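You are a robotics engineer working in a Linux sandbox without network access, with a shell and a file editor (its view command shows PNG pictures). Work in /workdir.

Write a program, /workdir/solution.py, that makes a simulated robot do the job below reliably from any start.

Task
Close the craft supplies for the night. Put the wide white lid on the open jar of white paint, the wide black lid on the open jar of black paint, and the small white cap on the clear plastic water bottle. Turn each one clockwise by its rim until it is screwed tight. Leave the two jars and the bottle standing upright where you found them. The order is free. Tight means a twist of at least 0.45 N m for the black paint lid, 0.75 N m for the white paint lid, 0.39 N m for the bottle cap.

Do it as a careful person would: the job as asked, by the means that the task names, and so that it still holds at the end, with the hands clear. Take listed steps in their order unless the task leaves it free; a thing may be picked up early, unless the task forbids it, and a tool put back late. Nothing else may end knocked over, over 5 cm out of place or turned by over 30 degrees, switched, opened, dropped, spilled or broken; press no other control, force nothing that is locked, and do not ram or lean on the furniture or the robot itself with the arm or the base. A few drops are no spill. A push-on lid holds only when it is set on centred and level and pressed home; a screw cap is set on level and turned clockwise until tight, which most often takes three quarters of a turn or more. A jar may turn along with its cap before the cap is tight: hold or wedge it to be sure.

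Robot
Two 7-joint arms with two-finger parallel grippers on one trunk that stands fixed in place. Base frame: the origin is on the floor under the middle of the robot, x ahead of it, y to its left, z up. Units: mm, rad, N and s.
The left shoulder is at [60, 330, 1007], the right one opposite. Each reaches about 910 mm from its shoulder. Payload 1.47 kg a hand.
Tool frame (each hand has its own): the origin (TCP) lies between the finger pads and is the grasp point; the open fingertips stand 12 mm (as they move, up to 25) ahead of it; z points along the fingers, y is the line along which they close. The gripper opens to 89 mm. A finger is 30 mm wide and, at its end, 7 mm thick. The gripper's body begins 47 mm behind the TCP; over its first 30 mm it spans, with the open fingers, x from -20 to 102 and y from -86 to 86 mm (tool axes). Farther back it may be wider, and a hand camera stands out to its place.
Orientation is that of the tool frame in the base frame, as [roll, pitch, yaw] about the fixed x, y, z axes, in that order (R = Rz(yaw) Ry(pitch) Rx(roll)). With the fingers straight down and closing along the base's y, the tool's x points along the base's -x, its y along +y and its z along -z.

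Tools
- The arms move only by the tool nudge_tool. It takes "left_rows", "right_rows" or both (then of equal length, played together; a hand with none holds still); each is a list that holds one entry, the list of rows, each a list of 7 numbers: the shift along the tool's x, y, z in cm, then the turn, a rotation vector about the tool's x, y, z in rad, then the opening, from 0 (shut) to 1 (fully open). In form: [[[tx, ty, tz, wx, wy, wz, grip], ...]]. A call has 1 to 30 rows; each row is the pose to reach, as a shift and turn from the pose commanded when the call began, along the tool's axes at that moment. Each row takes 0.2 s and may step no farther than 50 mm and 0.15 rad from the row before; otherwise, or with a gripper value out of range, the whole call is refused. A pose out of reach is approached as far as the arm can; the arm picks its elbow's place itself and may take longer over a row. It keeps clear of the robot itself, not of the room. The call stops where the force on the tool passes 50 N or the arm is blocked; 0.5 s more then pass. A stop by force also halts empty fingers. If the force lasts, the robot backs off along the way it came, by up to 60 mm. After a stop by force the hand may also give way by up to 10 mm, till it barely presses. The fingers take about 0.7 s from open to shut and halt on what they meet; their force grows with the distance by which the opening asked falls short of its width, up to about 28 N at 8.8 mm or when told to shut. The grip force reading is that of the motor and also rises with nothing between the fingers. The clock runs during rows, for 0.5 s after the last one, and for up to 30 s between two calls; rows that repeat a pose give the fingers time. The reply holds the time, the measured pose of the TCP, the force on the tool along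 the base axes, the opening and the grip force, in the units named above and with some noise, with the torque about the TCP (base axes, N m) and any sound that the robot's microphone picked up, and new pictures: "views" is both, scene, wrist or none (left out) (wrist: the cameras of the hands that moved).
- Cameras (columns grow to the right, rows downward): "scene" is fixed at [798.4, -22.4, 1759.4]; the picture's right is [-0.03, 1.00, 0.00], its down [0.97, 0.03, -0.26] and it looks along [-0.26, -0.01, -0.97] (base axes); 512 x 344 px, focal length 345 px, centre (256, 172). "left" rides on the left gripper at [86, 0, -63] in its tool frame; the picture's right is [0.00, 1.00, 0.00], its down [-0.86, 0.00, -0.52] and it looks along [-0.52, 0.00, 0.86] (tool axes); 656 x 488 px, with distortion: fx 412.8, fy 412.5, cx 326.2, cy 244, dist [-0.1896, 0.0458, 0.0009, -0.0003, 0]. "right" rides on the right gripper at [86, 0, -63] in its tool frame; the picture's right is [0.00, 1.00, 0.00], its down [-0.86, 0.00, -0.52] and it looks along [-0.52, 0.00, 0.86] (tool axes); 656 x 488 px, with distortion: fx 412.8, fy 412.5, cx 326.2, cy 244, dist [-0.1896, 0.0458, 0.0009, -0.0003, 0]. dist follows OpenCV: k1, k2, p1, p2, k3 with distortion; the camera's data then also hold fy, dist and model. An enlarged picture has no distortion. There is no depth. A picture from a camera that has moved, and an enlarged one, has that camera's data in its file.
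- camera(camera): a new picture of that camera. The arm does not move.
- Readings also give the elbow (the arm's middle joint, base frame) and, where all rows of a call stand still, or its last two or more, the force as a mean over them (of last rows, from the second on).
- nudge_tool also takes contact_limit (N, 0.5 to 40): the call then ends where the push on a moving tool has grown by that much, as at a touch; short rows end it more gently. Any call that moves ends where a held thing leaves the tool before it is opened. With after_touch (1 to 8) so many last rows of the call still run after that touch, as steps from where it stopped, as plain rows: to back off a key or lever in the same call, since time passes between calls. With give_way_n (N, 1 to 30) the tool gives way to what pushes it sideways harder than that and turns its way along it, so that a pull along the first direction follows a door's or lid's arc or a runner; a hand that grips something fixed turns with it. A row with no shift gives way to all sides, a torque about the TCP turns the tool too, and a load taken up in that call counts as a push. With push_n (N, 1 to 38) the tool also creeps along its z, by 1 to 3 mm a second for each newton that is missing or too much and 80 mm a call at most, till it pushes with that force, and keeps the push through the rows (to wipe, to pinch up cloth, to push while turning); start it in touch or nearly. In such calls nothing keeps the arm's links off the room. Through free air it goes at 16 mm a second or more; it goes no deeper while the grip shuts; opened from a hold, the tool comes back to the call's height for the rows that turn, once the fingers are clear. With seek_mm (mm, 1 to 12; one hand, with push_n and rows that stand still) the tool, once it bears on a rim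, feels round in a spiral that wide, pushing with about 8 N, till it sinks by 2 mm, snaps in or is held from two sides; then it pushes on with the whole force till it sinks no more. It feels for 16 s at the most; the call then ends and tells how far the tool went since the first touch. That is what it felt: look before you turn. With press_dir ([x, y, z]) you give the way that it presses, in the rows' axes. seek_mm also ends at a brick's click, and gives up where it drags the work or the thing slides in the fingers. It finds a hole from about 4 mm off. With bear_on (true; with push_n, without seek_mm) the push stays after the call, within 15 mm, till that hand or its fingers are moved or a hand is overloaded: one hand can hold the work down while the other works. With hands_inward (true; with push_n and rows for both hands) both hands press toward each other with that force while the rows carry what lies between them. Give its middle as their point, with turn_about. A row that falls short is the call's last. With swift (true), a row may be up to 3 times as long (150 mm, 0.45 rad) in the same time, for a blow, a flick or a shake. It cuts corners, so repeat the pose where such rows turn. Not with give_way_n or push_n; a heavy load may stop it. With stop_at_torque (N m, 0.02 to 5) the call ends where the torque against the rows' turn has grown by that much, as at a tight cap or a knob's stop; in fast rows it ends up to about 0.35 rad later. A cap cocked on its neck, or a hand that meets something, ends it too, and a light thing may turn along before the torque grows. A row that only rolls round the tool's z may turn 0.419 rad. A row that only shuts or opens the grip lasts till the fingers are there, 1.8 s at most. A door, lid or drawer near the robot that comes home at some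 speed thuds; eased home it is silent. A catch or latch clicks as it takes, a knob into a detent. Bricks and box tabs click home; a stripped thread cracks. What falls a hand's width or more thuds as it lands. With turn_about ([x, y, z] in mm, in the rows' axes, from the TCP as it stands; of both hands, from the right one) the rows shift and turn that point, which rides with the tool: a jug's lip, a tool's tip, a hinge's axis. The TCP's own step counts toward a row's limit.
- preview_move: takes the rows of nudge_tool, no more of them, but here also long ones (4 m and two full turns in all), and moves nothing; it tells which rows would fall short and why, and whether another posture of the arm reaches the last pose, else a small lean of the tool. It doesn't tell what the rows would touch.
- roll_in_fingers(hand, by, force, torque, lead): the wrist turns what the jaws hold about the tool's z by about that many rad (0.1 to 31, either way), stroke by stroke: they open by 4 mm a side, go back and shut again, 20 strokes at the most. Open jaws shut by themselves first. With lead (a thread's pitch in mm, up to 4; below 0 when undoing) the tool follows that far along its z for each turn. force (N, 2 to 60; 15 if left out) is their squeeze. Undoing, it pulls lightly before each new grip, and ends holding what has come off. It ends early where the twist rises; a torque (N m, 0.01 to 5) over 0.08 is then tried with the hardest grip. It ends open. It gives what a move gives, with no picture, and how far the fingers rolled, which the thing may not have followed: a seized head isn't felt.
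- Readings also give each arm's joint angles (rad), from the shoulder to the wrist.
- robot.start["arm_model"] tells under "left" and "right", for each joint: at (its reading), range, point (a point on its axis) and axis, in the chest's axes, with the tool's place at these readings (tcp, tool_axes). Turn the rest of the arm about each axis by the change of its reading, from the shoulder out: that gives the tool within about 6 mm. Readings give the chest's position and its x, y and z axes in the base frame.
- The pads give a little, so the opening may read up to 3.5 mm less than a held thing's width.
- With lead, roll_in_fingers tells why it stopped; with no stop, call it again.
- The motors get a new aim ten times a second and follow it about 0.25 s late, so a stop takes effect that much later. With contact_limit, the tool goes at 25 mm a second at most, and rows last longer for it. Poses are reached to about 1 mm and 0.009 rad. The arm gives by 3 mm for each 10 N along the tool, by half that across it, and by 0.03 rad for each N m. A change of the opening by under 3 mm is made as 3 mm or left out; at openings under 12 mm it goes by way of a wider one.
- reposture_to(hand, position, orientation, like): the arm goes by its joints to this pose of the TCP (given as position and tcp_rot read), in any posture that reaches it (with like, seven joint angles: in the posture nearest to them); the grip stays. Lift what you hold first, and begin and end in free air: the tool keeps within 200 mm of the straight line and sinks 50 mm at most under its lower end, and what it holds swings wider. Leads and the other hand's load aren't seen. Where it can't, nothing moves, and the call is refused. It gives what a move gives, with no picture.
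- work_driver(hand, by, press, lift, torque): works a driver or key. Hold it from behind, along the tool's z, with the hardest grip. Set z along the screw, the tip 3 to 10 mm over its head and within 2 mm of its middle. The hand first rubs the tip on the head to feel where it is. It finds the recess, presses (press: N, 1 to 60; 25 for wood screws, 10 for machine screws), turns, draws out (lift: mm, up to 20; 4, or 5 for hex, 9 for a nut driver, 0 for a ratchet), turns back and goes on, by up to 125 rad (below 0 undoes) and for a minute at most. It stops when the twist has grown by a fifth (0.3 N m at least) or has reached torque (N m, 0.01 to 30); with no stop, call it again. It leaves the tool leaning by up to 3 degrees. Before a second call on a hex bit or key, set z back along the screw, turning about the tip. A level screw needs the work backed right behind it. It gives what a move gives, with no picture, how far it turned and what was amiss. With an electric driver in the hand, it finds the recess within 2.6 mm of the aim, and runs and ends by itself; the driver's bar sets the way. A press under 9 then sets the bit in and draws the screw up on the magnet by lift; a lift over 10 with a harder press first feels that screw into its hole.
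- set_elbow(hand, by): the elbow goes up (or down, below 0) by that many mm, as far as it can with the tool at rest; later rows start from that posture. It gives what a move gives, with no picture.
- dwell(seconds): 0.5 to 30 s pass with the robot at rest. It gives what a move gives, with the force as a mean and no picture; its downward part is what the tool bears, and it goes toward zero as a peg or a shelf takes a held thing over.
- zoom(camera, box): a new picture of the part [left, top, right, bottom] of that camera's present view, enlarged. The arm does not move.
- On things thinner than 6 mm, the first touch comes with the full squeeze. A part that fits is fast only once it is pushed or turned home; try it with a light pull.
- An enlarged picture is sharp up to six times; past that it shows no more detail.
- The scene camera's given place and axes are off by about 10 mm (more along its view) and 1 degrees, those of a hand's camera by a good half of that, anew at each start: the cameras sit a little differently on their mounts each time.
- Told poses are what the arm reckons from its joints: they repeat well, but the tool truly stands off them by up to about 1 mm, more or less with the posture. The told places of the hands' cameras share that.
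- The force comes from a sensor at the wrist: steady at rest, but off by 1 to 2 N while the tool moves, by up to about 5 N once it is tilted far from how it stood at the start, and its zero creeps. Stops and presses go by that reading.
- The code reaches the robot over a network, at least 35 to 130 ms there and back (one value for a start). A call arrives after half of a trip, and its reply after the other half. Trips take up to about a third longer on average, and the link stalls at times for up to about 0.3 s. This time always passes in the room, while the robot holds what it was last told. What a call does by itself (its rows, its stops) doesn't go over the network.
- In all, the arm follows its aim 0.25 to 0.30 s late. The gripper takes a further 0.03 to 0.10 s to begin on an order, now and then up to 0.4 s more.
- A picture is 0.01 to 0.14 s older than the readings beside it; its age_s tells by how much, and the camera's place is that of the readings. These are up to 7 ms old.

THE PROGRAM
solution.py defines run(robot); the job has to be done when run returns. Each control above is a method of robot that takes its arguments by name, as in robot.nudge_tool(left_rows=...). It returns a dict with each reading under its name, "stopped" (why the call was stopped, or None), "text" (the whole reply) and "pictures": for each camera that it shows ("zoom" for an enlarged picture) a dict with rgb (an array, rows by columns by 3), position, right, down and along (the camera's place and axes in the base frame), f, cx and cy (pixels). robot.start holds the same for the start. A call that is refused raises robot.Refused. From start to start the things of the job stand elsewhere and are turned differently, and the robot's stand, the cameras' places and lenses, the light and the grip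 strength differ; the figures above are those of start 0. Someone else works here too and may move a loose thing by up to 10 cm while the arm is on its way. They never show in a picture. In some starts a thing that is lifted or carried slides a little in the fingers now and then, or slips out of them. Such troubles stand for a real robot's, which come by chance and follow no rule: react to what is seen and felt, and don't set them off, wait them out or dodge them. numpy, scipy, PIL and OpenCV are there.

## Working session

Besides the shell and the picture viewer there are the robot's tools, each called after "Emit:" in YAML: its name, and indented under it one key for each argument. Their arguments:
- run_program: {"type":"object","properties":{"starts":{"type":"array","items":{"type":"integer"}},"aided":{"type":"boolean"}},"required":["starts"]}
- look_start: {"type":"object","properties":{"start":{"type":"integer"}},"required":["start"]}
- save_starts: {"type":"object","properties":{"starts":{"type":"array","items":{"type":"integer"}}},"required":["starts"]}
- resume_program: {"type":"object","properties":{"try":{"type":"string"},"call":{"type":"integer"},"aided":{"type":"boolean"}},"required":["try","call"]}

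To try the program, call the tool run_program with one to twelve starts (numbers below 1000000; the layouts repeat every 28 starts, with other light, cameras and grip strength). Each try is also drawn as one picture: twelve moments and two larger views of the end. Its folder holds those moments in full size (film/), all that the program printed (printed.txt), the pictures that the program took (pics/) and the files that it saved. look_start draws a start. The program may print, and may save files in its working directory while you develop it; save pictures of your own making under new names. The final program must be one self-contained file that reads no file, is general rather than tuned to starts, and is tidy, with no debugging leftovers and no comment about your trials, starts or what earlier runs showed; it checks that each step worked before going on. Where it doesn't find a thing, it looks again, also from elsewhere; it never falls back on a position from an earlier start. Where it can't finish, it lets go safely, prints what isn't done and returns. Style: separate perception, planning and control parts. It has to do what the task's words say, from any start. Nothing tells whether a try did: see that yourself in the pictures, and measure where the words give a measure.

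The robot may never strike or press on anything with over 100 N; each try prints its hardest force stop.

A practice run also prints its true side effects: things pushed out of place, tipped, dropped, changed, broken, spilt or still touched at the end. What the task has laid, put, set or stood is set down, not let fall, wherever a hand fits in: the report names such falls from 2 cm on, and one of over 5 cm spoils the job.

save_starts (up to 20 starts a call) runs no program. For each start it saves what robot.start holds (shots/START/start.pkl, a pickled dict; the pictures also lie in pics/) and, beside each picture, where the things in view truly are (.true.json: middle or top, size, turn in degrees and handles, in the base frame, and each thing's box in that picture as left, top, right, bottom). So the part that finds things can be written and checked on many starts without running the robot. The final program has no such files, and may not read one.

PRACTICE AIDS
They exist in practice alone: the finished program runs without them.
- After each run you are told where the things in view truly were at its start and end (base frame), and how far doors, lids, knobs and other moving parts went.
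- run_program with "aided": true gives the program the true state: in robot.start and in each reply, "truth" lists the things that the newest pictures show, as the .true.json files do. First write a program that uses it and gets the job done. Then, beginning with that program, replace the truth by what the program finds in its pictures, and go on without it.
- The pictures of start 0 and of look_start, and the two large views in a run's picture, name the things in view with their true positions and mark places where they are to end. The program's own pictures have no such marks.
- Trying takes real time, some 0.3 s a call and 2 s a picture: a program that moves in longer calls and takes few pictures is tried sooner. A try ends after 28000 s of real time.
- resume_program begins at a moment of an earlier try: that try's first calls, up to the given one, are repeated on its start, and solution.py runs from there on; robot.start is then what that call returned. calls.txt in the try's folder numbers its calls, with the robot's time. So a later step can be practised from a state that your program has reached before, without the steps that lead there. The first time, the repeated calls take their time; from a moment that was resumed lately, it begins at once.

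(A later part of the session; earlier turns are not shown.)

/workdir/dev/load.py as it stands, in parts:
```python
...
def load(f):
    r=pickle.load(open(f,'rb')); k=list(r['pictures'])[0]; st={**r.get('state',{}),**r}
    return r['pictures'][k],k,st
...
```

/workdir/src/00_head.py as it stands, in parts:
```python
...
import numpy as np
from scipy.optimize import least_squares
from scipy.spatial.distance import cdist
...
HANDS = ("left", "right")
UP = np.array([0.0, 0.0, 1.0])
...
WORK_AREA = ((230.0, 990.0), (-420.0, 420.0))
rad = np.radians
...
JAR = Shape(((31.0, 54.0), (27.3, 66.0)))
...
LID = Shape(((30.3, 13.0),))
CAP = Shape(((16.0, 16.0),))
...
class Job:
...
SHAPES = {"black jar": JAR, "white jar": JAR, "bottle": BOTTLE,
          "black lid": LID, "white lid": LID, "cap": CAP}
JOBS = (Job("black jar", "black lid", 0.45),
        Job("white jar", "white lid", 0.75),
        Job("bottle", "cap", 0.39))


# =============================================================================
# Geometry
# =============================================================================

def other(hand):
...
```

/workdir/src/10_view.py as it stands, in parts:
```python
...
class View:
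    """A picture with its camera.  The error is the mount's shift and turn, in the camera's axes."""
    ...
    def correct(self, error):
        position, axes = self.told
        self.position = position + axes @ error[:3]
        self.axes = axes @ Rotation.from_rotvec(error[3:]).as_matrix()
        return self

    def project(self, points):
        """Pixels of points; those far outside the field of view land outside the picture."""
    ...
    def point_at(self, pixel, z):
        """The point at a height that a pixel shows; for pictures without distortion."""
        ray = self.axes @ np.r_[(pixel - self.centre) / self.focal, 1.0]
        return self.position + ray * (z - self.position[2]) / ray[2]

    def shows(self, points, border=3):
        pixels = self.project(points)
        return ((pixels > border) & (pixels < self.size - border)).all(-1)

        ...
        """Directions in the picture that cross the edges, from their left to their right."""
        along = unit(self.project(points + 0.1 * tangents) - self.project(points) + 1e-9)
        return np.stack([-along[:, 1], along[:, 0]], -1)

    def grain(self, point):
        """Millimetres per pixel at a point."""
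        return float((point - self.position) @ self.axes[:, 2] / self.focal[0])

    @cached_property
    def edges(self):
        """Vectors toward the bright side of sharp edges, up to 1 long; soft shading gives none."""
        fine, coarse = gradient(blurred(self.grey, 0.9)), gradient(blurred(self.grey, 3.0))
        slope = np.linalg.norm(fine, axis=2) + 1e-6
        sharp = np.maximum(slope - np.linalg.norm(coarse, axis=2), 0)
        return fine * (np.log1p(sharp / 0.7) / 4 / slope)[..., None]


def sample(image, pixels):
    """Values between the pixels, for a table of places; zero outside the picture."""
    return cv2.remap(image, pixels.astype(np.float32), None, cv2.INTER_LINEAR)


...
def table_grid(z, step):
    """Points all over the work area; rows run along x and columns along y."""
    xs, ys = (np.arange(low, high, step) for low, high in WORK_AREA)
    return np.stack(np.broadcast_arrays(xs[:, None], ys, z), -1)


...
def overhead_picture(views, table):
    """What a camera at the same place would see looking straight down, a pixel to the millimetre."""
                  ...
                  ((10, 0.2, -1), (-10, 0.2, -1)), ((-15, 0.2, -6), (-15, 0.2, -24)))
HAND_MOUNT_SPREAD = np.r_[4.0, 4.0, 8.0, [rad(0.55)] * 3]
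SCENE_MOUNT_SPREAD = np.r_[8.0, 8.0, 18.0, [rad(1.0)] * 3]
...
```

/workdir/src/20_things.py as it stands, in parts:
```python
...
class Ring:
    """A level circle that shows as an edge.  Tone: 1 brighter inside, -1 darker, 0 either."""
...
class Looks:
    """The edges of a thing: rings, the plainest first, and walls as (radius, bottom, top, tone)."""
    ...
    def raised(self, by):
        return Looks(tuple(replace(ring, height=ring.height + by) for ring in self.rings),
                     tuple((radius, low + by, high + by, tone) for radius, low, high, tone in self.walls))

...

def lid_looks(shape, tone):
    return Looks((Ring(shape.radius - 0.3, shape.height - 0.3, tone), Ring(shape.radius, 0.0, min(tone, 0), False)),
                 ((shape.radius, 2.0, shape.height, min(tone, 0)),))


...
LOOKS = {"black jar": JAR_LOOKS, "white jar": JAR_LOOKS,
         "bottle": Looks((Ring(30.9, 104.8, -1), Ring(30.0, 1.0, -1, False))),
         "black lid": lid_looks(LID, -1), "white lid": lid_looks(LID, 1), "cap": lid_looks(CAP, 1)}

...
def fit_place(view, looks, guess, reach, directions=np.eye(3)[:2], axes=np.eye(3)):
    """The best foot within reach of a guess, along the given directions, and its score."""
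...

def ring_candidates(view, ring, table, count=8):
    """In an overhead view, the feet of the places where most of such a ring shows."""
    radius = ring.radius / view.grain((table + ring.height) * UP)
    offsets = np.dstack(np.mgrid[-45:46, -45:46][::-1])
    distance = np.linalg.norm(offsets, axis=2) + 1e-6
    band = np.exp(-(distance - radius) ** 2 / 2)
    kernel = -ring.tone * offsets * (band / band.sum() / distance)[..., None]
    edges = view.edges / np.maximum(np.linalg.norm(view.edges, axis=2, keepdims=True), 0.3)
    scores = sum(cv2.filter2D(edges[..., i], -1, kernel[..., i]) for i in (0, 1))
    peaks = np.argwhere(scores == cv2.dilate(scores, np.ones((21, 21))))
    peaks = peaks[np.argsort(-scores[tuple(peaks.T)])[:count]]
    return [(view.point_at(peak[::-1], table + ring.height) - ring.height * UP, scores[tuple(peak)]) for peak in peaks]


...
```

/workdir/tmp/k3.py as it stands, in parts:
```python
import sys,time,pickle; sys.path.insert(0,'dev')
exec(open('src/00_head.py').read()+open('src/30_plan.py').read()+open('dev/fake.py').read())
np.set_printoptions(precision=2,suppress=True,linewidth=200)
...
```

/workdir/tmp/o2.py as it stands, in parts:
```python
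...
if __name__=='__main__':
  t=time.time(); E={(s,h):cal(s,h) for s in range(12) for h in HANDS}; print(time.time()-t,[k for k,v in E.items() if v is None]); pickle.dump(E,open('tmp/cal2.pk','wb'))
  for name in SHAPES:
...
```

View /workdir/tmp/m.png

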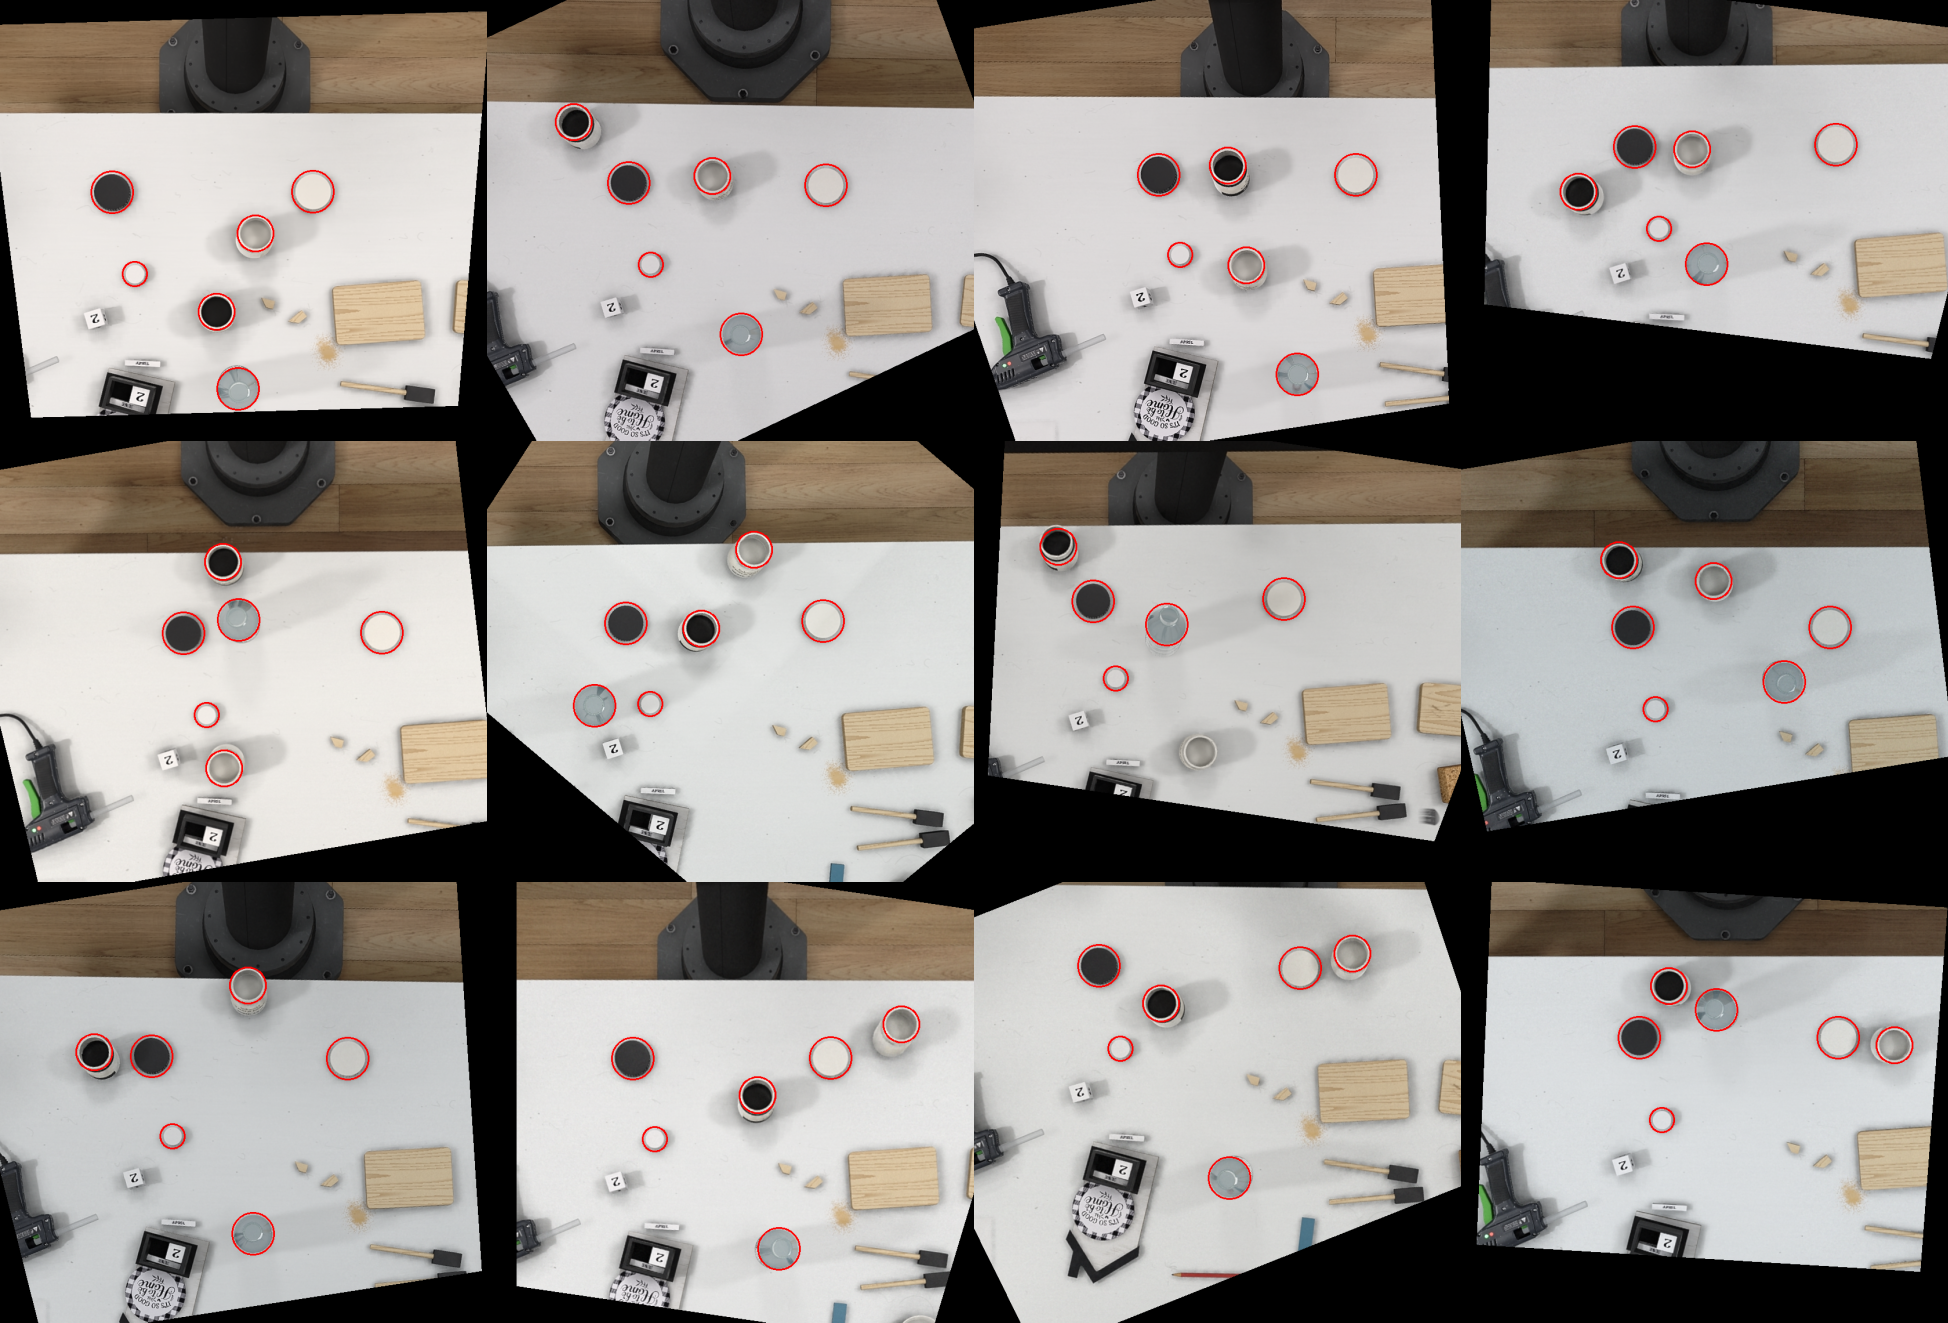

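```bash
cd /workdir && python3 - <<'E'
s=open('src/20_things.py').read()
s=s[:s.index("def ring_candidates")]
s=s.replace('''def lid_looks(shape, tone):
    return Looks((Ring(shape.radius - 0.3, shape.height - 0.3, tone), Ring(shape.radius, 0.0, min(tone, 0), False)),
                 ((shape.radius, 2.0, shape.height, min(tone, 0)),))
''','''def lid_looks(shape, top_radius, tone):
    return Looks((Ring(top_radius, shape.height - 0.3, tone), Ring(shape.radius, 0.0, min(tone, 0), False)),
                 ((shape.radius, 2.0, shape.height, min(tone, 0)),))
''').replace('''"black lid": lid_looks(LID, -1), "white lid": lid_looks(LID, 1), "cap": lid_looks(CAP, 1)}''','''"black lid": lid_looks(LID, 30.0, -1), "white lid": lid_looks(LID, 29.85, 1),
         "cap": lid_looks(CAP, 15.45, 1)}''')
s+='''def ring_candidates(view, rings, table, count=8):
    """In an overhead view, the feet where most of some rings of one height shows, the best first."""
    height = rings[0].height
    offsets = np.dstack(np.mgrid[-70:71, -70:71][::-1])
    distance = np.linalg.norm(offsets, axis=2) + 1e-6
    kernel = 0.0
    for ring in rings:
        band = np.exp(-(distance - ring.radius / view.grain((table + height) * UP)) ** 2 / 2)
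        kernel -= ring.tone * offsets * (band / band.sum() / distance)[..., None]
    edges = view.edges / np.maximum(np.linalg.norm(view.edges, axis=2, keepdims=True), 0.3)
    scores = sum(cv2.filter2D(edges[..., i], -1, kernel[..., i]) for i in (0, 1))
    peaks = np.argwhere((scores == cv2.dilate(scores, np.ones((21, 21)))) & (scores > 0.3))
    peaks = peaks[np.argsort(-scores[tuple(peaks.T)])[:count]]
    return [view.point_at(peak[::-1], table + height) - height * UP for peak in peaks]


def patch_colours(view, centre, inner, outer):
    """The colours on a level ring-shaped patch, as parts of the bare table's."""
    angles, radii = np.meshgrid(np.linspace(0, 2 * np.pi, 40, endpoint=False), np.linspace(inner, outer, 6))
    points = centre + radii[..., None] * np.stack([np.cos(angles), np.sin(angles), 0 * angles], -1)
    return sample(view.rgb, view.project(points)).reshape(-1, 3) / view.white


def has_colours_of(name, view, centre):
    """Whether the inside of a ring is shaded as that thing's."""
    radius = LOOKS[name].rings[0].radius
    inside = patch_colours(view, centre, 0.15 * radius, 0.8 * radius)
    low, middle, high = np.percentile(inside.mean(1), [10, 50, 90])
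    rim, wall = (np.median(patch_colours(view, centre, *band)) for band in ((25.8, 26.4), (21.0, 23.5)))
    tint = patch_colours(view, centre, 0.55 * radius, 0.9 * radius)
    blue = np.median((tint[:, 2] - tint[:, 0]) / (tint.mean(1) + 0.05))
    plain_white = low > 0.72 and high - low < 0.12 and blue < 0.03
    return {"black jar": low < 0.3 and rim > 0.55 and rim - low > 0.35,
            "white jar": low > 0.35 and rim - wall > 0.1 and blue < 0.03,
            "bottle": middle > 0.45 and blue > 0.03,
            "black lid": 0.02 < low and high < 0.6 and rim < 0.6 and high - low < 0.25,
            "white lid": plain_white, "cap": plain_white}[name]


def face_of(name, closed):
    """The thing whose looks are seen from above, and how high it sits: a closed jar shows its lid."""
    if name in closed and SHAPES[name] == JAR:
        return LID_OF[name], closed_height(name) - LID.height
    return name, 0.0


def looks_of(name, closed):
    face, height = face_of(name, closed)
    return LOOKS[face].raised(height)


def find_thing(view, name, closed, table):
    """The foot of a thing in an overhead view, or None."""
    looks = looks_of(name, closed)
    top = looks.rings[0].height
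    for foot in ring_candidates(view, [ring for ring in looks.rings if ring.height == top], table):
        if has_colours_of(face_of(name, closed)[0], view, foot + top * UP):
            return fit_place(view, looks, foot, 2.0)[0]
    return None


def align_cameras(sightings, mounts, table):
    """Better mount errors and the table's height, from things that several cameras saw.

    A sighting is (camera, view, name, foot).  A hand's camera may only turn about
    the fingertips, on which it has been set already.
    """
    names = sorted({name for _, _, name, _ in sightings})
    heights = {name: LOOKS[name].rings[0].height for name in names}
    pixels = [view.project(foot + heights[name] * UP) for _, view, name, foot in sightings]
    first = [np.median([foot[:2] for _, _, seen, foot in sightings if seen == name], 0) for name in names]

    def unpack(x):
        errors = {"scene": x[:6] * SCENE_MOUNT_SPREAD}
        for hand, turn in zip(HANDS, rad(0.3) * x[6:12].reshape(2, 3)):
            errors[hand] = mounts[hand] + np.r_[np.cross(FINGERTIPS_IN_CAMERA, turn), turn]
        return errors, table + 15 * x[12], dict(zip(names, first + 10 * x[13:].reshape(-1, 2)))

    def misses(x):
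        errors, z, places = unpack(x)
        gaps = [view.correct(errors[camera]).project(np.r_[places[name], z + heights[name]]) - pixel
                for (camera, view, name, _), pixel in zip(sightings, pixels)]
        return np.r_[np.ravel(gaps) / 1.2, x[:13]]

    guess = np.zeros(13 + 2 * len(names))
    for loss in ("soft_l1", "cauchy"):
        guess = least_squares(misses, guess, loss=loss, f_scale=2.0).x
    agreed = np.linalg.norm(misses(guess)[:-13].reshape(-1, 2), axis=1) < 4
    return *unpack(guess)[:2], [sighting for sighting, fits in zip(sightings, agreed) if fits]


# =============================================================================
# Perception: everything else on the table
# =============================================================================

class Clutter:
    """Whatever is neither bare table nor a thing of the job, taken to be as tall as it is wide."""
    STEP = 2.0
    LEVELS = (16.0, 32.0, 50.0)

    def __init__(self, view, table, feet):
        pixels = view.project(table_grid(table, self.STEP))
        bare, own = (sample(mask.astype(np.float32), pixels) > 0.5
                     for mask in (bare_table(view), silhouettes(view, feet)))
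        outline = np.zeros(bare.shape, np.uint8)
        broad = cv2.morphologyEx(bare.astype(np.uint8), cv2.MORPH_OPEN, np.ones((15, 15)))
        cv2.fillConvexPoly(outline, cv2.convexHull(cv2.findNonZero(broad)), 1)
        past_edge = ndimage.binary_erosion(np.cumsum(outline, 0) > 0, np.ones((7, 1)), border_value=1)
        taken = ndimage.binary_opening(past_edge & ~bare & ~own, np.ones((3, 3)))
        labels, count = ndimage.label(taken)
        widths = ndimage.maximum(2 * self.distances(~taken), labels, np.arange(count + 1))
        classes = np.searchsorted(self.LEVELS[:-1], np.asarray(widths)[labels] - 8)
        self.ranges = [self.distances(taken & (classes == i)) for i in range(len(self.LEVELS))]
        self.bare = self.distances(taken | (outline == 0))
        self.tallest = self.LEVELS[-1]

    def distances(self, mask):
        return cv2.distanceTransform((~mask).astype(np.uint8), cv2.DIST_L2, 5) * self.STEP

    def cells(self, xy):
        cells = np.rint((xy - np.array(WORK_AREA)[:, 0]) / self.STEP).astype(int)
        return tuple(np.clip(cells, 0, np.array(self.bare.shape) - 1).T)

    def gaps(self, xy, heights):
        """How far points over the table are from the nearest clutter."""
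        cells = self.cells(xy)
        return np.min([np.hypot(ranges[cells], np.maximum(heights - min(level, self.tallest), 0))
                       for level, ranges in zip(self.LEVELS, self.ranges)], 0)

    def bare_radius(self, spot):
        return float(self.bare[self.cells(spot[:2])])


def bare_table(view):
    """Where an overhead view shows the table itself, in light or in shade."""
    colours = cv2.GaussianBlur(view.rgb, (0, 0), 1.5) / view.white
    odd = (colours.mean(2) < 0.55) | (np.ptp(colours, axis=2) > 0.1)
    marked = (odd | (np.linalg.norm(view.edges, axis=2) > 0.33)).astype(np.uint8)
    labels, count = ndimage.label(cv2.morphologyEx(marked, cv2.MORPH_CLOSE, np.ones((7, 7))))
    sizes = np.bincount(labels.ravel(), minlength=count + 1)
    labels, count = ndimage.label((labels == 0) | (sizes[labels] < 70))
    return (labels > 0) & (np.bincount(labels.ravel())[labels] > 2500)


def silhouettes(view, feet):
    """The parts of a view that the things of the job cover, with a border."""
    mask = np.zeros(view.grey.shape, np.uint8)
    angles = np.linspace(0, 2 * np.pi, 24, endpoint=False)
    circle = np.c_[np.cos(angles), np.sin(angles), 0 * angles]
    for name, foot in feet.items():
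        points = [foot + (radius + 7) * circle + z * UP for radius, top in SHAPES[name].outline for z in (0, top + 5)]
        cv2.fillConvexPoly(mask, cv2.convexHull(view.project(np.vstack(points)).astype(np.int32)), 1)
    return mask
'''
open('src/20_things.py','w').write(s)
s=open('src/10_view.py').read()
s=s.replace('''    @cached_property
    def edges(self):''','''    @cached_property
    def white(self):
        """The colour of the bare table: the commonest among the bright ones."""
        return np.median(self.rgb[self.grey >= 0.85 * np.percentile(self.grey[self.grey > 0], 85)], 0)

    @cached_property
    def edges(self):''').replace("HAND_MOUNT_SPREAD =","FINGERTIPS_IN_CAMERA = np.array([0.0, 37.0, 108.0])\nHAND_MOUNT_SPREAD =")
open('src/10_view.py','w').write(s)
s=open('src/00_head.py').read()
s=s.replace("from scipy.optimize","from scipy import ndimage\nfrom scipy.optimize").replace('''        Job("bottle", "cap", 0.39))
''','''        Job("bottle", "cap", 0.39))
LID_OF = {job.container: job.lid for job in JOBS}


def closed_height(container):
    return SHAPES[container].height + 4.0
''')
open('src/00_head.py','w').write(s)
E
cat > tmp/s2.py <<'E'
import sys; sys.path.insert(0,'dev'); from load import *
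exec(src('00','10','20')); np.set_printoptions(precision=1,suppress=True,linewidth=200)
def mosaic(d): return overhead_picture([View(load(f)[0]) for f in sorted(glob.glob(d+'/zoom*.pkl'))],760.)
sys.path.insert(0,'tmp'); from o2 import cal
ims=[]; E2={}
for s in range(12):
    t=time.time(); d=f'runs/013_start{s}'; feet=pickle.load(open(d+'/feet.pk','rb')); v=View(mosaic(d)); M={h:cal(s,h) for h in HANDS}
    S=[('scene',v,n,find_thing(v,n,(),760.)) for n in SHAPES]; msg=''; raw=np.mean([f-feet[n] for _,_,n,f in S if f is not None],0)[:2]
    for h,k in product(HANDS,(0,1)):
        w=View(load(f'{d}/over_{h}_{k}.pkl')[0],M[h]); o=View(overhead_picture([w],760.)); msg+=' '
        for n in SHAPES:
            f=find_thing(o,n,(),760.); vis=w.shows(feet[n]+LOOKS[n].rings[0].height*UP,25)
            msg+=('-' if vis else '.') if f is None else 'x' if np.linalg.norm(f-feet[n])>10 else 'o'
            if f is not None: S.append((h,w,n,fit_place(w,LOOKS[n],f,2.)[0]))
    miss=[n for c,_,n,f in S if f is None]; S=[x for x in S if x[3] is not None]
    M2,z,ok=align_cameras(S,M,760.); v.correct(M2['scene']); F={n:find_thing(v,n,(),z) for n in SHAPES}; E2.update({(s,h):M2[h] for h in HANDS}); E2[s]=z
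    print(s,msg,miss,len(S),len(ok),'z %.1f'%z,raw,np.array([np.linalg.norm((F[n]-feet[n])[:2]) for n in F]),np.degrees(np.r_[M2['left']-M['left'],M2['right']-M['right']][[3,4,5,9,10,11]]),'%.1fs'%(time.time()-t))
    C=Clutter(v,z,F); im=sample(v.rgb,v.project(table_grid(z,2.)))[:,:,::-1].astype(np.uint8).copy()
    for r,c in zip(C.ranges,((0,255,0),(0,255,255),(0,0,255))): im[r==0]=im[r==0]*0.5+np.array(c)*0.5
    ims.append(im)
pickle.dump(E2,open('tmp/cal3.pk','wb'))
cv2.imwrite('tmp/m.png',np.vstack([np.hstack(ims[i:i+4]) for i in (0,4,8)]))
E
time python3 tmp/s2.py
```

```text
0  ooo.xo oooxoo oooxxo oooxoo [] 29 23 z 758.0 [33.3 -3.2] [1.  1.  1.9 1.2 0.6 1.3] [ 0.1  0.1 -0.2  0.1  0.3 -0.1] 4.5s
1  .ooxox ooooox .oooxo .ooooo [] 27 23 z 759.4 [-31.   -5.8] [0.8 0.8 0.9 0.8 0.6 0.7] [ 0.  -0.   0.1  0.1  0.2 -0.1] 4.4s
2  ooo.xo oooxxo oooxxo oo-ooo [] 28 22 z 758.8 [ 3.4 16.5] [0.6 0.6 0.6 0.5 1.2 0.4] [-0.3 -0.5  0.1 -0.2  0.  -0.1] 4.4s
3  xxoxxo oooo.o o.oxxo oooooo [] 28 20 z 760.1 [4.5 1.3] [1.  0.6 0.6 1.1 1.6 1.5] [-0.1 -0.1  0.   0.   0.1  0.1] 4.8s
4  .o.xoo oooxoo .oooxo oooooo [] 27 24 z 759.7 [-18.2  16. ] [0.9 0.1 0.9 0.3 0.5 1. ] [ 0.   0.2 -0.1 -0.   0.2 -0.1] 4.2s
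5  o..xxo o-oooo x.o.xo oo-ooo [] 24 20 z 761.9 [ 13.3 -12.3] [0.8 0.6 1.5 0.5 1.  1.2] [-0.2 -0.1  0.1 -0.2  0.3 -0.1] 4.1s
6  xo.x.x oooxoo xo-xxo xooxoo [] 27 16 z 760.2 [23.3  1.8] [4.6 1.3 2.7 3.9 1.2 2.4] [-0.  -0.1  0.  -0.4  0.2 -0.1] 4.1s<string>:509: RuntimeWarning: overflow encountered in multiply
Traceback (most recent call last):
  File "/workdir/tmp/s2.py", line 17, in <module>
    print(s,msg,miss,len(S),len(ok),'z %.1f'%z,raw,np.array([np.linalg.norm((F[n]-feet[n])[:2]) for n in F]),np.degrees(np.r_[M2['left']-M['left'],M2['right']-M['right']][[3,4,5,9,10,11]]),'%.1fs'%(time.time()-t))
                                                                             ~~~~^~~~~~~~
TypeError: unsupported operand type(s) for -: 'NoneType' and 'float'

real	0m37.002s
user	0m36.868s
sys	0m0.532s
```

View /workdir/tmp/m.png

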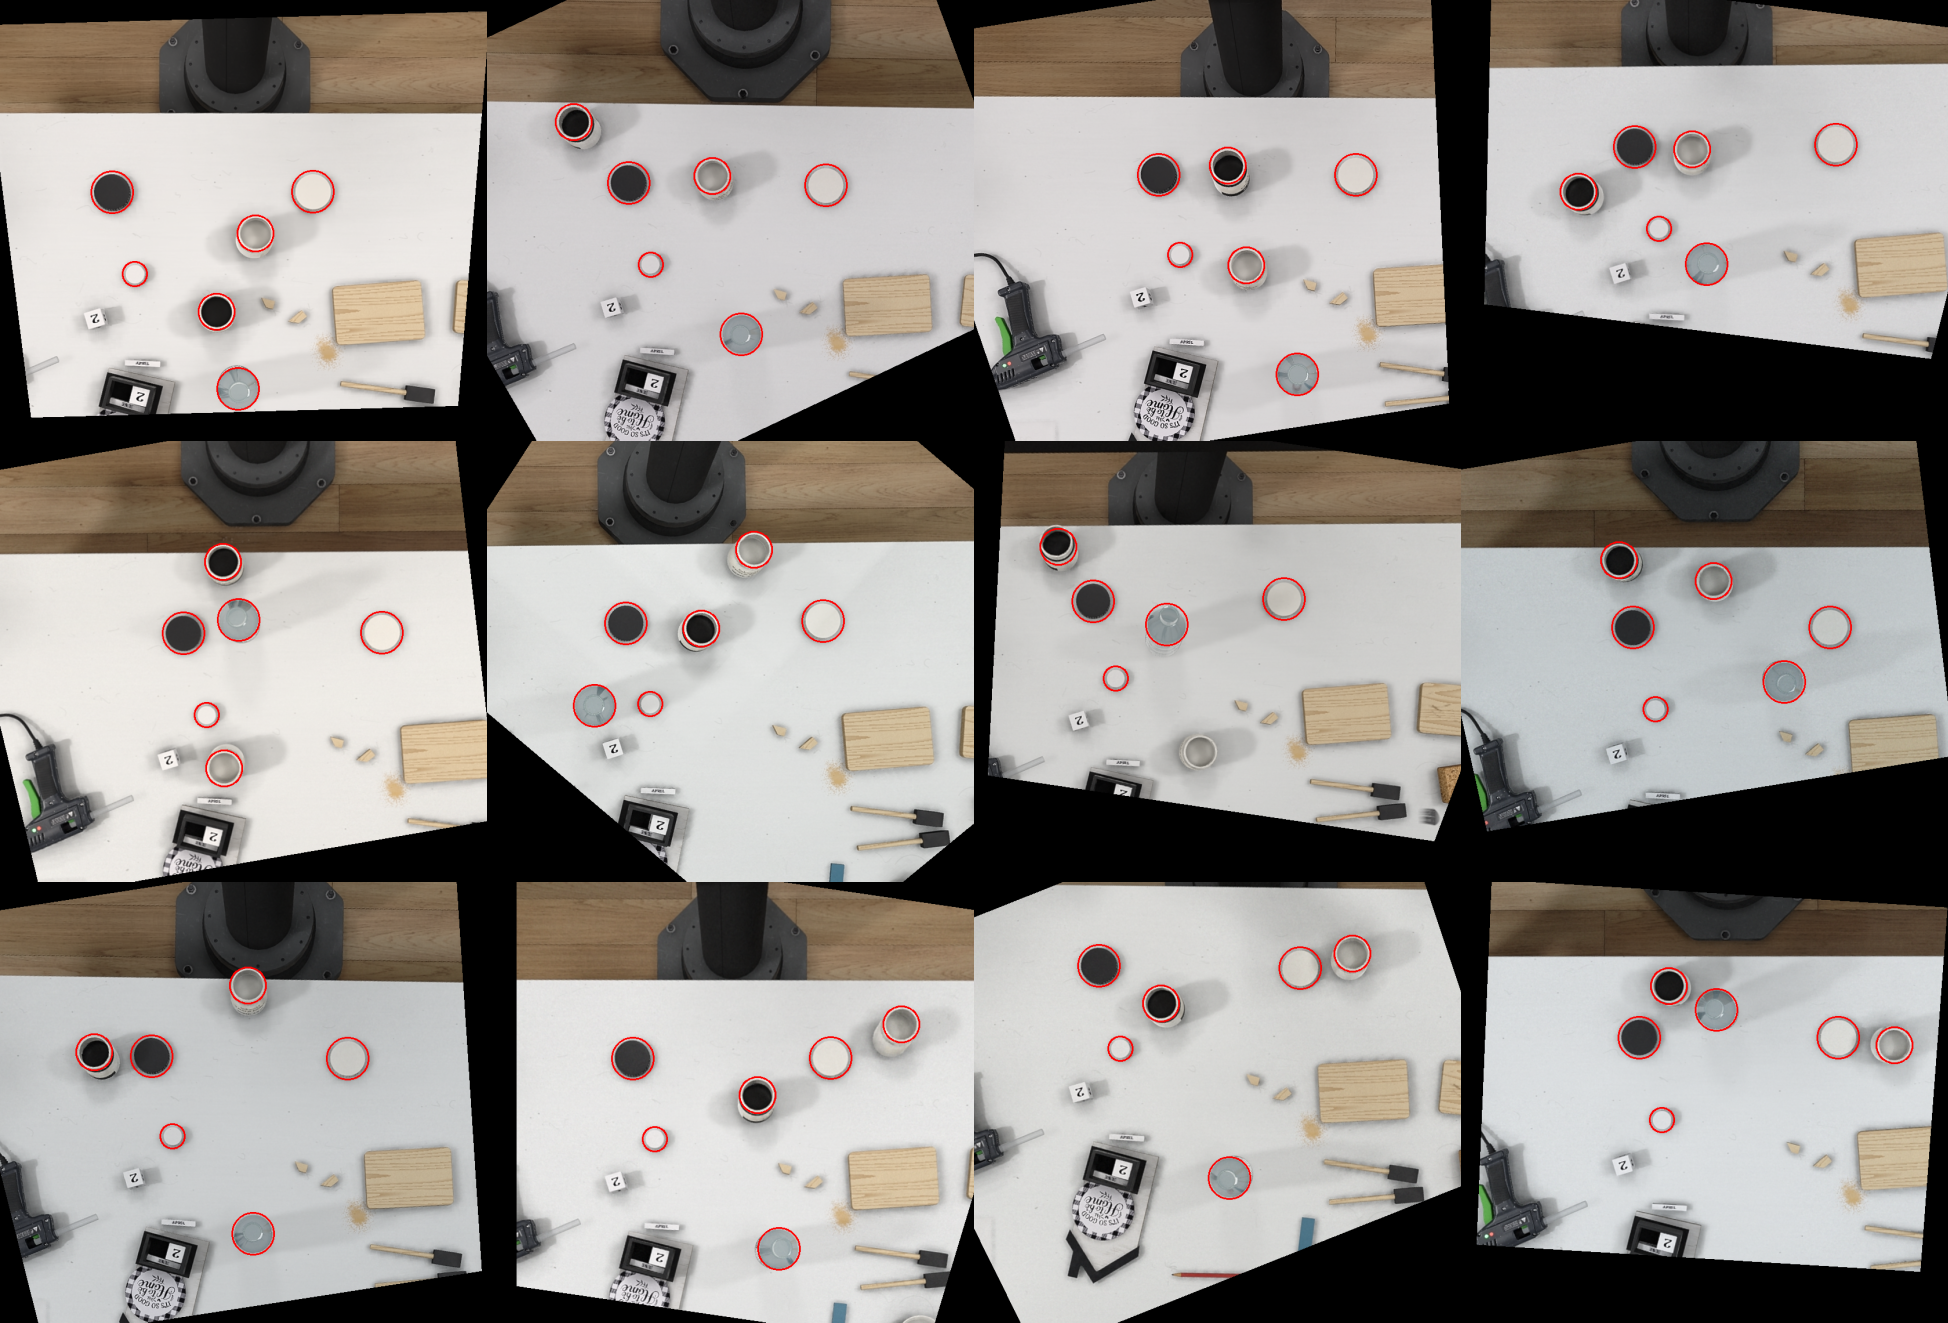

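```bash
cd /workdir && cat > tmp/s3.py <<'E'
import sys; sys.path.insert(0,'dev'); from load import *
exec(src('00','10','20').replace("return [view.point_at(peak[::-1], table + height) - height * UP for peak in peaks]","return [(view.point_at(peak[::-1], table + height) - height * UP, scores[tuple(peak)]/len(rings)) for peak in peaks]")); np.set_printoptions(precision=2,suppress=True,linewidth=200)
E=pickle.load(open('tmp/cal2.pk','rb'))
def mosaic(d): return overhead_picture([View(load(f)[0]) for f in sorted(glob.glob(d+'/zoom*.pkl'))],760.)
T={n:[] for n in SHAPES}; F={n:[] for n in SHAPES}; R={n:[] for n in SHAPES}
for s in range(12):
    d=f'runs/013_start{s}'; feet=pickle.load(open(d+'/feet.pk','rb'))
    for k,v in enumerate([View(mosaic(d))]+[View(overhead_picture([View(load(f'{d}/over_{h}_{k}.pkl')[0],E[s,h])],760.)) for h,k in product(HANDS,(0,1))]):
      for name in SHAPES:
        L=LOOKS[name]; ring=L.rings[0]; got=False
        for foot,sc in ring_candidates(v,[r for r in L.rings if r.height==ring.height],760.):
            c=foot+ring.height*UP; r=ring.radius
            inner=patch_colours(v,c,0.15*r,0.8*r); g=inner.mean(1); rim=patch_colours(v,c,25.8,26.4); wall=patch_colours(v,c,21,23.5); t=patch_colours(v,c,.55*r,.9*r)
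            ft=[sc,fit_place(v,L,foot,2)[1],*np.percentile(g,[10,50,90]),np.median(rim),np.median(wall),np.median((t[:,2]-t[:,0])/(t.mean(1)+.05)),s,k]
            ok=np.linalg.norm(foot-feet[name])<(6 if k else 52) and not got; col=has_colours_of(name,v,c); got|=ok
            if ok: (T if col else R)[name].append(ft)
            elif col: F[name].append(ft)
for n in SHAPES:
    t=np.array(T[n]); print(n,len(t),'  ring fit p10 p50 p90 rim wall blue'); print(' p5 ',np.percentile(t,5,0)); print(' p95',np.percentile(t,95,0)); print(' scene min',t[t[:,-1]==0].min(0)[:2],(t[:,-1]==0).sum())
    if R[n]: print(' rejected',len(R[n]),'\n',np.array(sorted(R[n],reverse=True)[:4]))
    if F[n]: print(' false',len(F[n]),'\n',np.array(sorted(F[n],reverse=True)[:4]))
E
time python3 tmp/s3.py
```

```text
black jar 38   ring fit p10 p50 p90 rim wall blue
 p5  [ 0.35  0.38  0.07  0.1   0.12  0.82  0.1  -0.07  0.    0.  ]
 p95 [ 0.69  0.85  0.11  0.3   0.48  1.    0.42 -0.02 10.    4.  ]
 scene min [0.31 0.45] 12
 rejected 2 
 [[ 0.21  0.23  0.    0.    0.    0.    0.    0.    8.    3.  ]
 [ 0.19  0.19  0.17  0.18  0.19  0.18  0.17 -0.   11.    4.  ]]
 false 84 
 [[ 0.48  0.42  0.25  0.36  0.61  0.81  0.44 -0.01 11.    2.  ]
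 [ 0.32  0.24  0.    0.45  0.52  0.88  0.47 -0.05 11.    4.  ]
 [ 0.31  0.24  0.19  0.51  0.69  0.74  0.43 -0.06  7.    2.  ]
 [ 0.25  0.27  0.08  0.44  0.91  0.82  0.61  0.01  0.    4.  ]]
white jar 37   ring fit p10 p50 p90 rim wall blue
 p5  [ 0.39  0.34  0.39  0.5   0.64  0.9   0.54 -0.07  0.    0.  ]
 p95 [ 0.68  0.66  0.63  0.73  0.91  0.99  0.66 -0.05  9.2   4.  ]
 scene min [0.48 0.47] 12
 rejected 5 
 [[ 0.31  0.24  0.19  0.51  0.69  0.74  0.43 -0.06  7.    2.  ]
 [ 0.25  0.17  0.15  0.22  0.57  0.73  0.38 -0.01  8.    4.  ]
 [ 0.23  0.2   0.    0.45  0.62  0.    0.16 -0.06  3.    1.  ]
 [ 0.22  0.18  0.2   0.21  0.44  0.32  0.32 -0.03  8.    2.  ]]
 false 31 
 [[ 0.23  0.2   0.59  0.78  0.94  0.96  0.84  0.01 10.    3.  ]
 [ 0.23  0.16  0.79  0.81  0.89  0.98  0.84  0.02  1.    1.  ]
 [ 0.21  0.22  0.36  0.72  0.91  0.81  0.67  0.01 10.    4.  ]
 [ 0.2   0.15  0.61  0.76  0.92  0.96  0.8   0.01  8.    3.  ]]
bottle 49   ring fit p10 p50 p90 rim wall blue
 p5  [0.47 0.26 0.   0.66 0.69 0.59 0.62 0.06 0.   0.  ]
 p95 [ 0.91  0.62  0.72  0.76  0.81  0.73  0.75  0.09 10.    4.  ]
 scene min [0.62 0.27] 12
 false 10 
 [[0.74 0.41 0.67 0.72 0.76 0.69 0.71 0.09 5.   2.  ]
 [0.36 0.1  0.68 0.76 0.88 0.79 0.78 0.04 9.   2.  ]
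 [0.35 0.12 0.63 0.69 0.87 0.86 0.73 0.07 5.   3.  ]
 [0.35 0.11 0.68 0.79 0.87 0.8  0.79 0.05 1.   4.  ]]
black lid 24   ring fit p10 p50 p90 rim wall blue
 p5  [0.56 0.38 0.2  0.22 0.22 0.22 0.22 0.   1.   0.  ]
 p95 [0.92 0.8  0.28 0.33 0.36 0.29 0.32 0.02 9.85 4.  ]
 scene min [0.64 0.5 ] 12
 rejected 7 
 [[0.55 0.55 0.   0.24 0.25 0.24 0.23 0.01 0.   4.  ]
 [0.46 0.39 0.   0.25 0.26 0.24 0.25 0.01 7.   3.  ]
 [0.44 0.27 0.43 0.61 0.71 0.61 0.63 0.06 4.   2.  ]
 [0.41 0.35 0.   0.   0.26 0.   0.   0.   5.   3.  ]]
 false 65 
 [[ 0.9   0.73  0.22  0.22  0.23  0.22  0.22  0.02 11.    4.  ]
 [ 0.7   0.3   0.41  0.48  0.57  0.56  0.55 -0.06  9.    4.  ]
 [ 0.62  0.32  0.3   0.36  0.4   0.31  0.34  0.01  9.    2.  ]
 [ 0.62  0.34  0.23  0.26  0.29  0.23  0.25  0.01 11.    2.  ]]
white lid 32   ring fit p10 p50 p90 rim wall blue
 p5  [ 0.69  0.41  0.93  0.95  0.97  0.96  0.96 -0.04  0.    0.  ]
 p95 [ 0.93  0.72  1.03  1.03  1.04  1.04  1.04 -0.02 10.    4.  ]
 scene min [0.56 0.41] 12
 rejected 6 
 [[ 0.6   0.49  0.    1.    1.02  0.99  0.99 -0.04  7.    2.  ]
 [ 0.43  0.3   0.    0.5   1.01  0.49  0.49 -0.02  8.    1.  ]
 [ 0.39  0.27  0.    0.    1.    0.    0.    0.    5.    1.  ]
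 [ 0.39  0.35  0.    0.    0.97  0.    0.    0.    2.    2.  ]]
 false 147 
 [[ 0.88  0.48  1.02  1.03  1.03  1.02  1.03 -0.04 11.    4.  ]
 [ 0.43  0.19  0.86  0.91  0.95  0.86  0.87 -0.03 10.    4.  ]
 [ 0.4   0.19  0.79  0.82  0.84  0.83  0.84 -0.28  8.    4.  ]
 [ 0.4   0.18  0.83  0.9   0.92  0.84  0.88  0.    0.    2.  ]]
cap 51   ring fit p10 p50 p90 rim wall blue
 p5  [ 0.85  0.44  0.99  1.    1.01  0.89  0.83 -0.01  0.    0.  ]
 p95 [ 0.94  0.66  1.1   1.12  1.13  1.02  1.   -0.   10.    4.  ]
 scene min [0.84 0.52] 12
 false 71 
 [[ 0.94  0.43  1.05  1.06  1.07  0.99  0.95 -0.01 11.    2.  ]
 [ 0.92  0.52  1.03  1.04  1.04  0.93  0.84 -0.01 11.    4.  ]
 [ 0.89  0.5   1.05  1.06  1.08  0.95  0.93 -0.01  5.    1.  ]
 [ 0.55  0.2   0.79  0.81  0.84  0.52  0.54 -0.29  9.    3.  ]]
real	0m59.389s
user	0m59.267s
sys	0m0.543s
```

```bash
cd /workdir && python3 - <<'E'
s=open('src/20_things.py').read()
s=s.replace("(scores > 0.3))","(scores > 0.48))").replace("plain_white = low > 0.72 and high - low < 0.12 and blue < 0.03","plain_white = low > 0.72 and high - low < 0.12 and -0.1 < blue < 0.03")
s=s.replace('"black lid": 0.02 < low and high < 0.6 and rim < 0.6 and high - low < 0.25','"black lid": 0.02 < low and high < 0.6 and rim < 0.6 and high - low < 0.25 and abs(blue) < 0.045')
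s=s.replace('"black jar": low < 0.3 and rim > 0.55 and rim - low > 0.35','"black jar": 0.02 < low < 0.22 and rim > 0.55')
s=s.replace('"white jar": low > 0.35 and','"white jar": low > 0.3 and')
open('src/20_things.py','w').write(s)
s=open('tmp/s2.py').read()
s=s.replace("np.linalg.norm(f-feet[n])>10","np.linalg.norm(f-feet[n])>14").replace("            if f is not None: S","            if f is not None and np.linalg.norm(f-S[list(SHAPES).index(n)][3])<90: S")
open('tmp/s2.py','w').write(s)
E
time python3 tmp/s2.py
```

```text
0  ooo..o oooooo ooo..o ooo.oo [] 25 25 z 758.7 [33.3 -3.2] [0.8 1.  1.4 1.1 0.7 1. ] [ 0.2  0.2 -0.2  0.1  0.4 -0.1] 4.5s
1  .oo.o- ooooo- .ooo.o .ooooo [] 23 23 z 759.3 [-31.   -5.8] [0.7 0.8 1.  0.8 0.6 0.8] [ 0.  -0.   0.1  0.1  0.2 -0.1] 4.4s
2  ooo..o oooo.o ooo..o oo-ooo [] 24 24 z 759.0 [ 3.4 16.5] [1.  1.1 1.  0.8 1.8 0.7] [-0.1 -0.4  0.1 -0.2  0.1 -0. ] 4.3s
3  ..o..o oooo.o o.o..o oooooo [] 22 22 z 760.3 [4.5 1.3] [1.1 0.5 0.8 1.1 1.1 1.7] [-0.1 -0.1  0.   0.   0.   0.1] 4.2s
4  .o..oo oo--oo .ooo.o oooooo [] 23 23 z 759.6 [-18.2  16. ] [0.9 0.2 0.9 0.4 0.5 1. ] [-0.   0.2 -0.  -0.   0.2 -0.1] 4.6s
5  o....o o-oooo -.o..o oo-ooo [] 20 20 z 762.2 [ 13.3 -12.3] [0.7 0.7 1.6 0.5 1.1 1.3] [-0.2 -0.1  0.1 -0.2  0.3 -0. ] 4.6s
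6  .o.... oooooo .o-..o .oo.oo [] 19 19 z 760.9 [23.3  1.8] [3.  0.7 2.9 2.7 1.3 1.5] [ 0.1 -0.  -0.1 -0.3  0.2 -0.2] 4.4s
7  ..o..o o-oo.o .....o .ooooo [] 18 18 z 761.2 [21.3 -3.8] [1.  1.6 1.5 0.1 1.6 1.3] [ 0.4 -0.1 -0.1  0.  -0.1  0.1] 4.3s
8  ..o..o o-oooo ..o..o x-oooo [] 19 19 z 762.5 [2.5 9.5] [0.2 0.8 2.3 0.2 1.1 0.6] [-0.   0.1 -0.1 -0.   0.1 -0. ] 4.4s
9  -.o..o o.oooo o.o..o oo-ooo [] 21 21 z 760.2 [ 6.9 -0.1] [1.3 0.8 0.2 0.6 0.5 0.3] [ 0.1  0.1 -0.  -0.   0.  -0. ] 4.5s
10  ..o... o.oo.o ..o..x o.o.oo [] 16 16 z 759.8 [ 0.1 17.6] [0.9 1.8 1.3 1.4 1.5 0.6] [ 0.2 -0.1 -0.2 -0.2 -0.1  0.1] 4.4s
11  .....o -.-o.o .....- --oooo [] 13 13 z 762.6 [17.3  8.1] [5.9 5.3 3.6 6.1 5.8 5.1] [-0.1  0.2 -0.2  0.   0.3  0.1] 4.1s<string>:509: RuntimeWarning: overflow encountered in multiply

real	0m54.686s
user	0m53.806s
sys	0m0.794s
```

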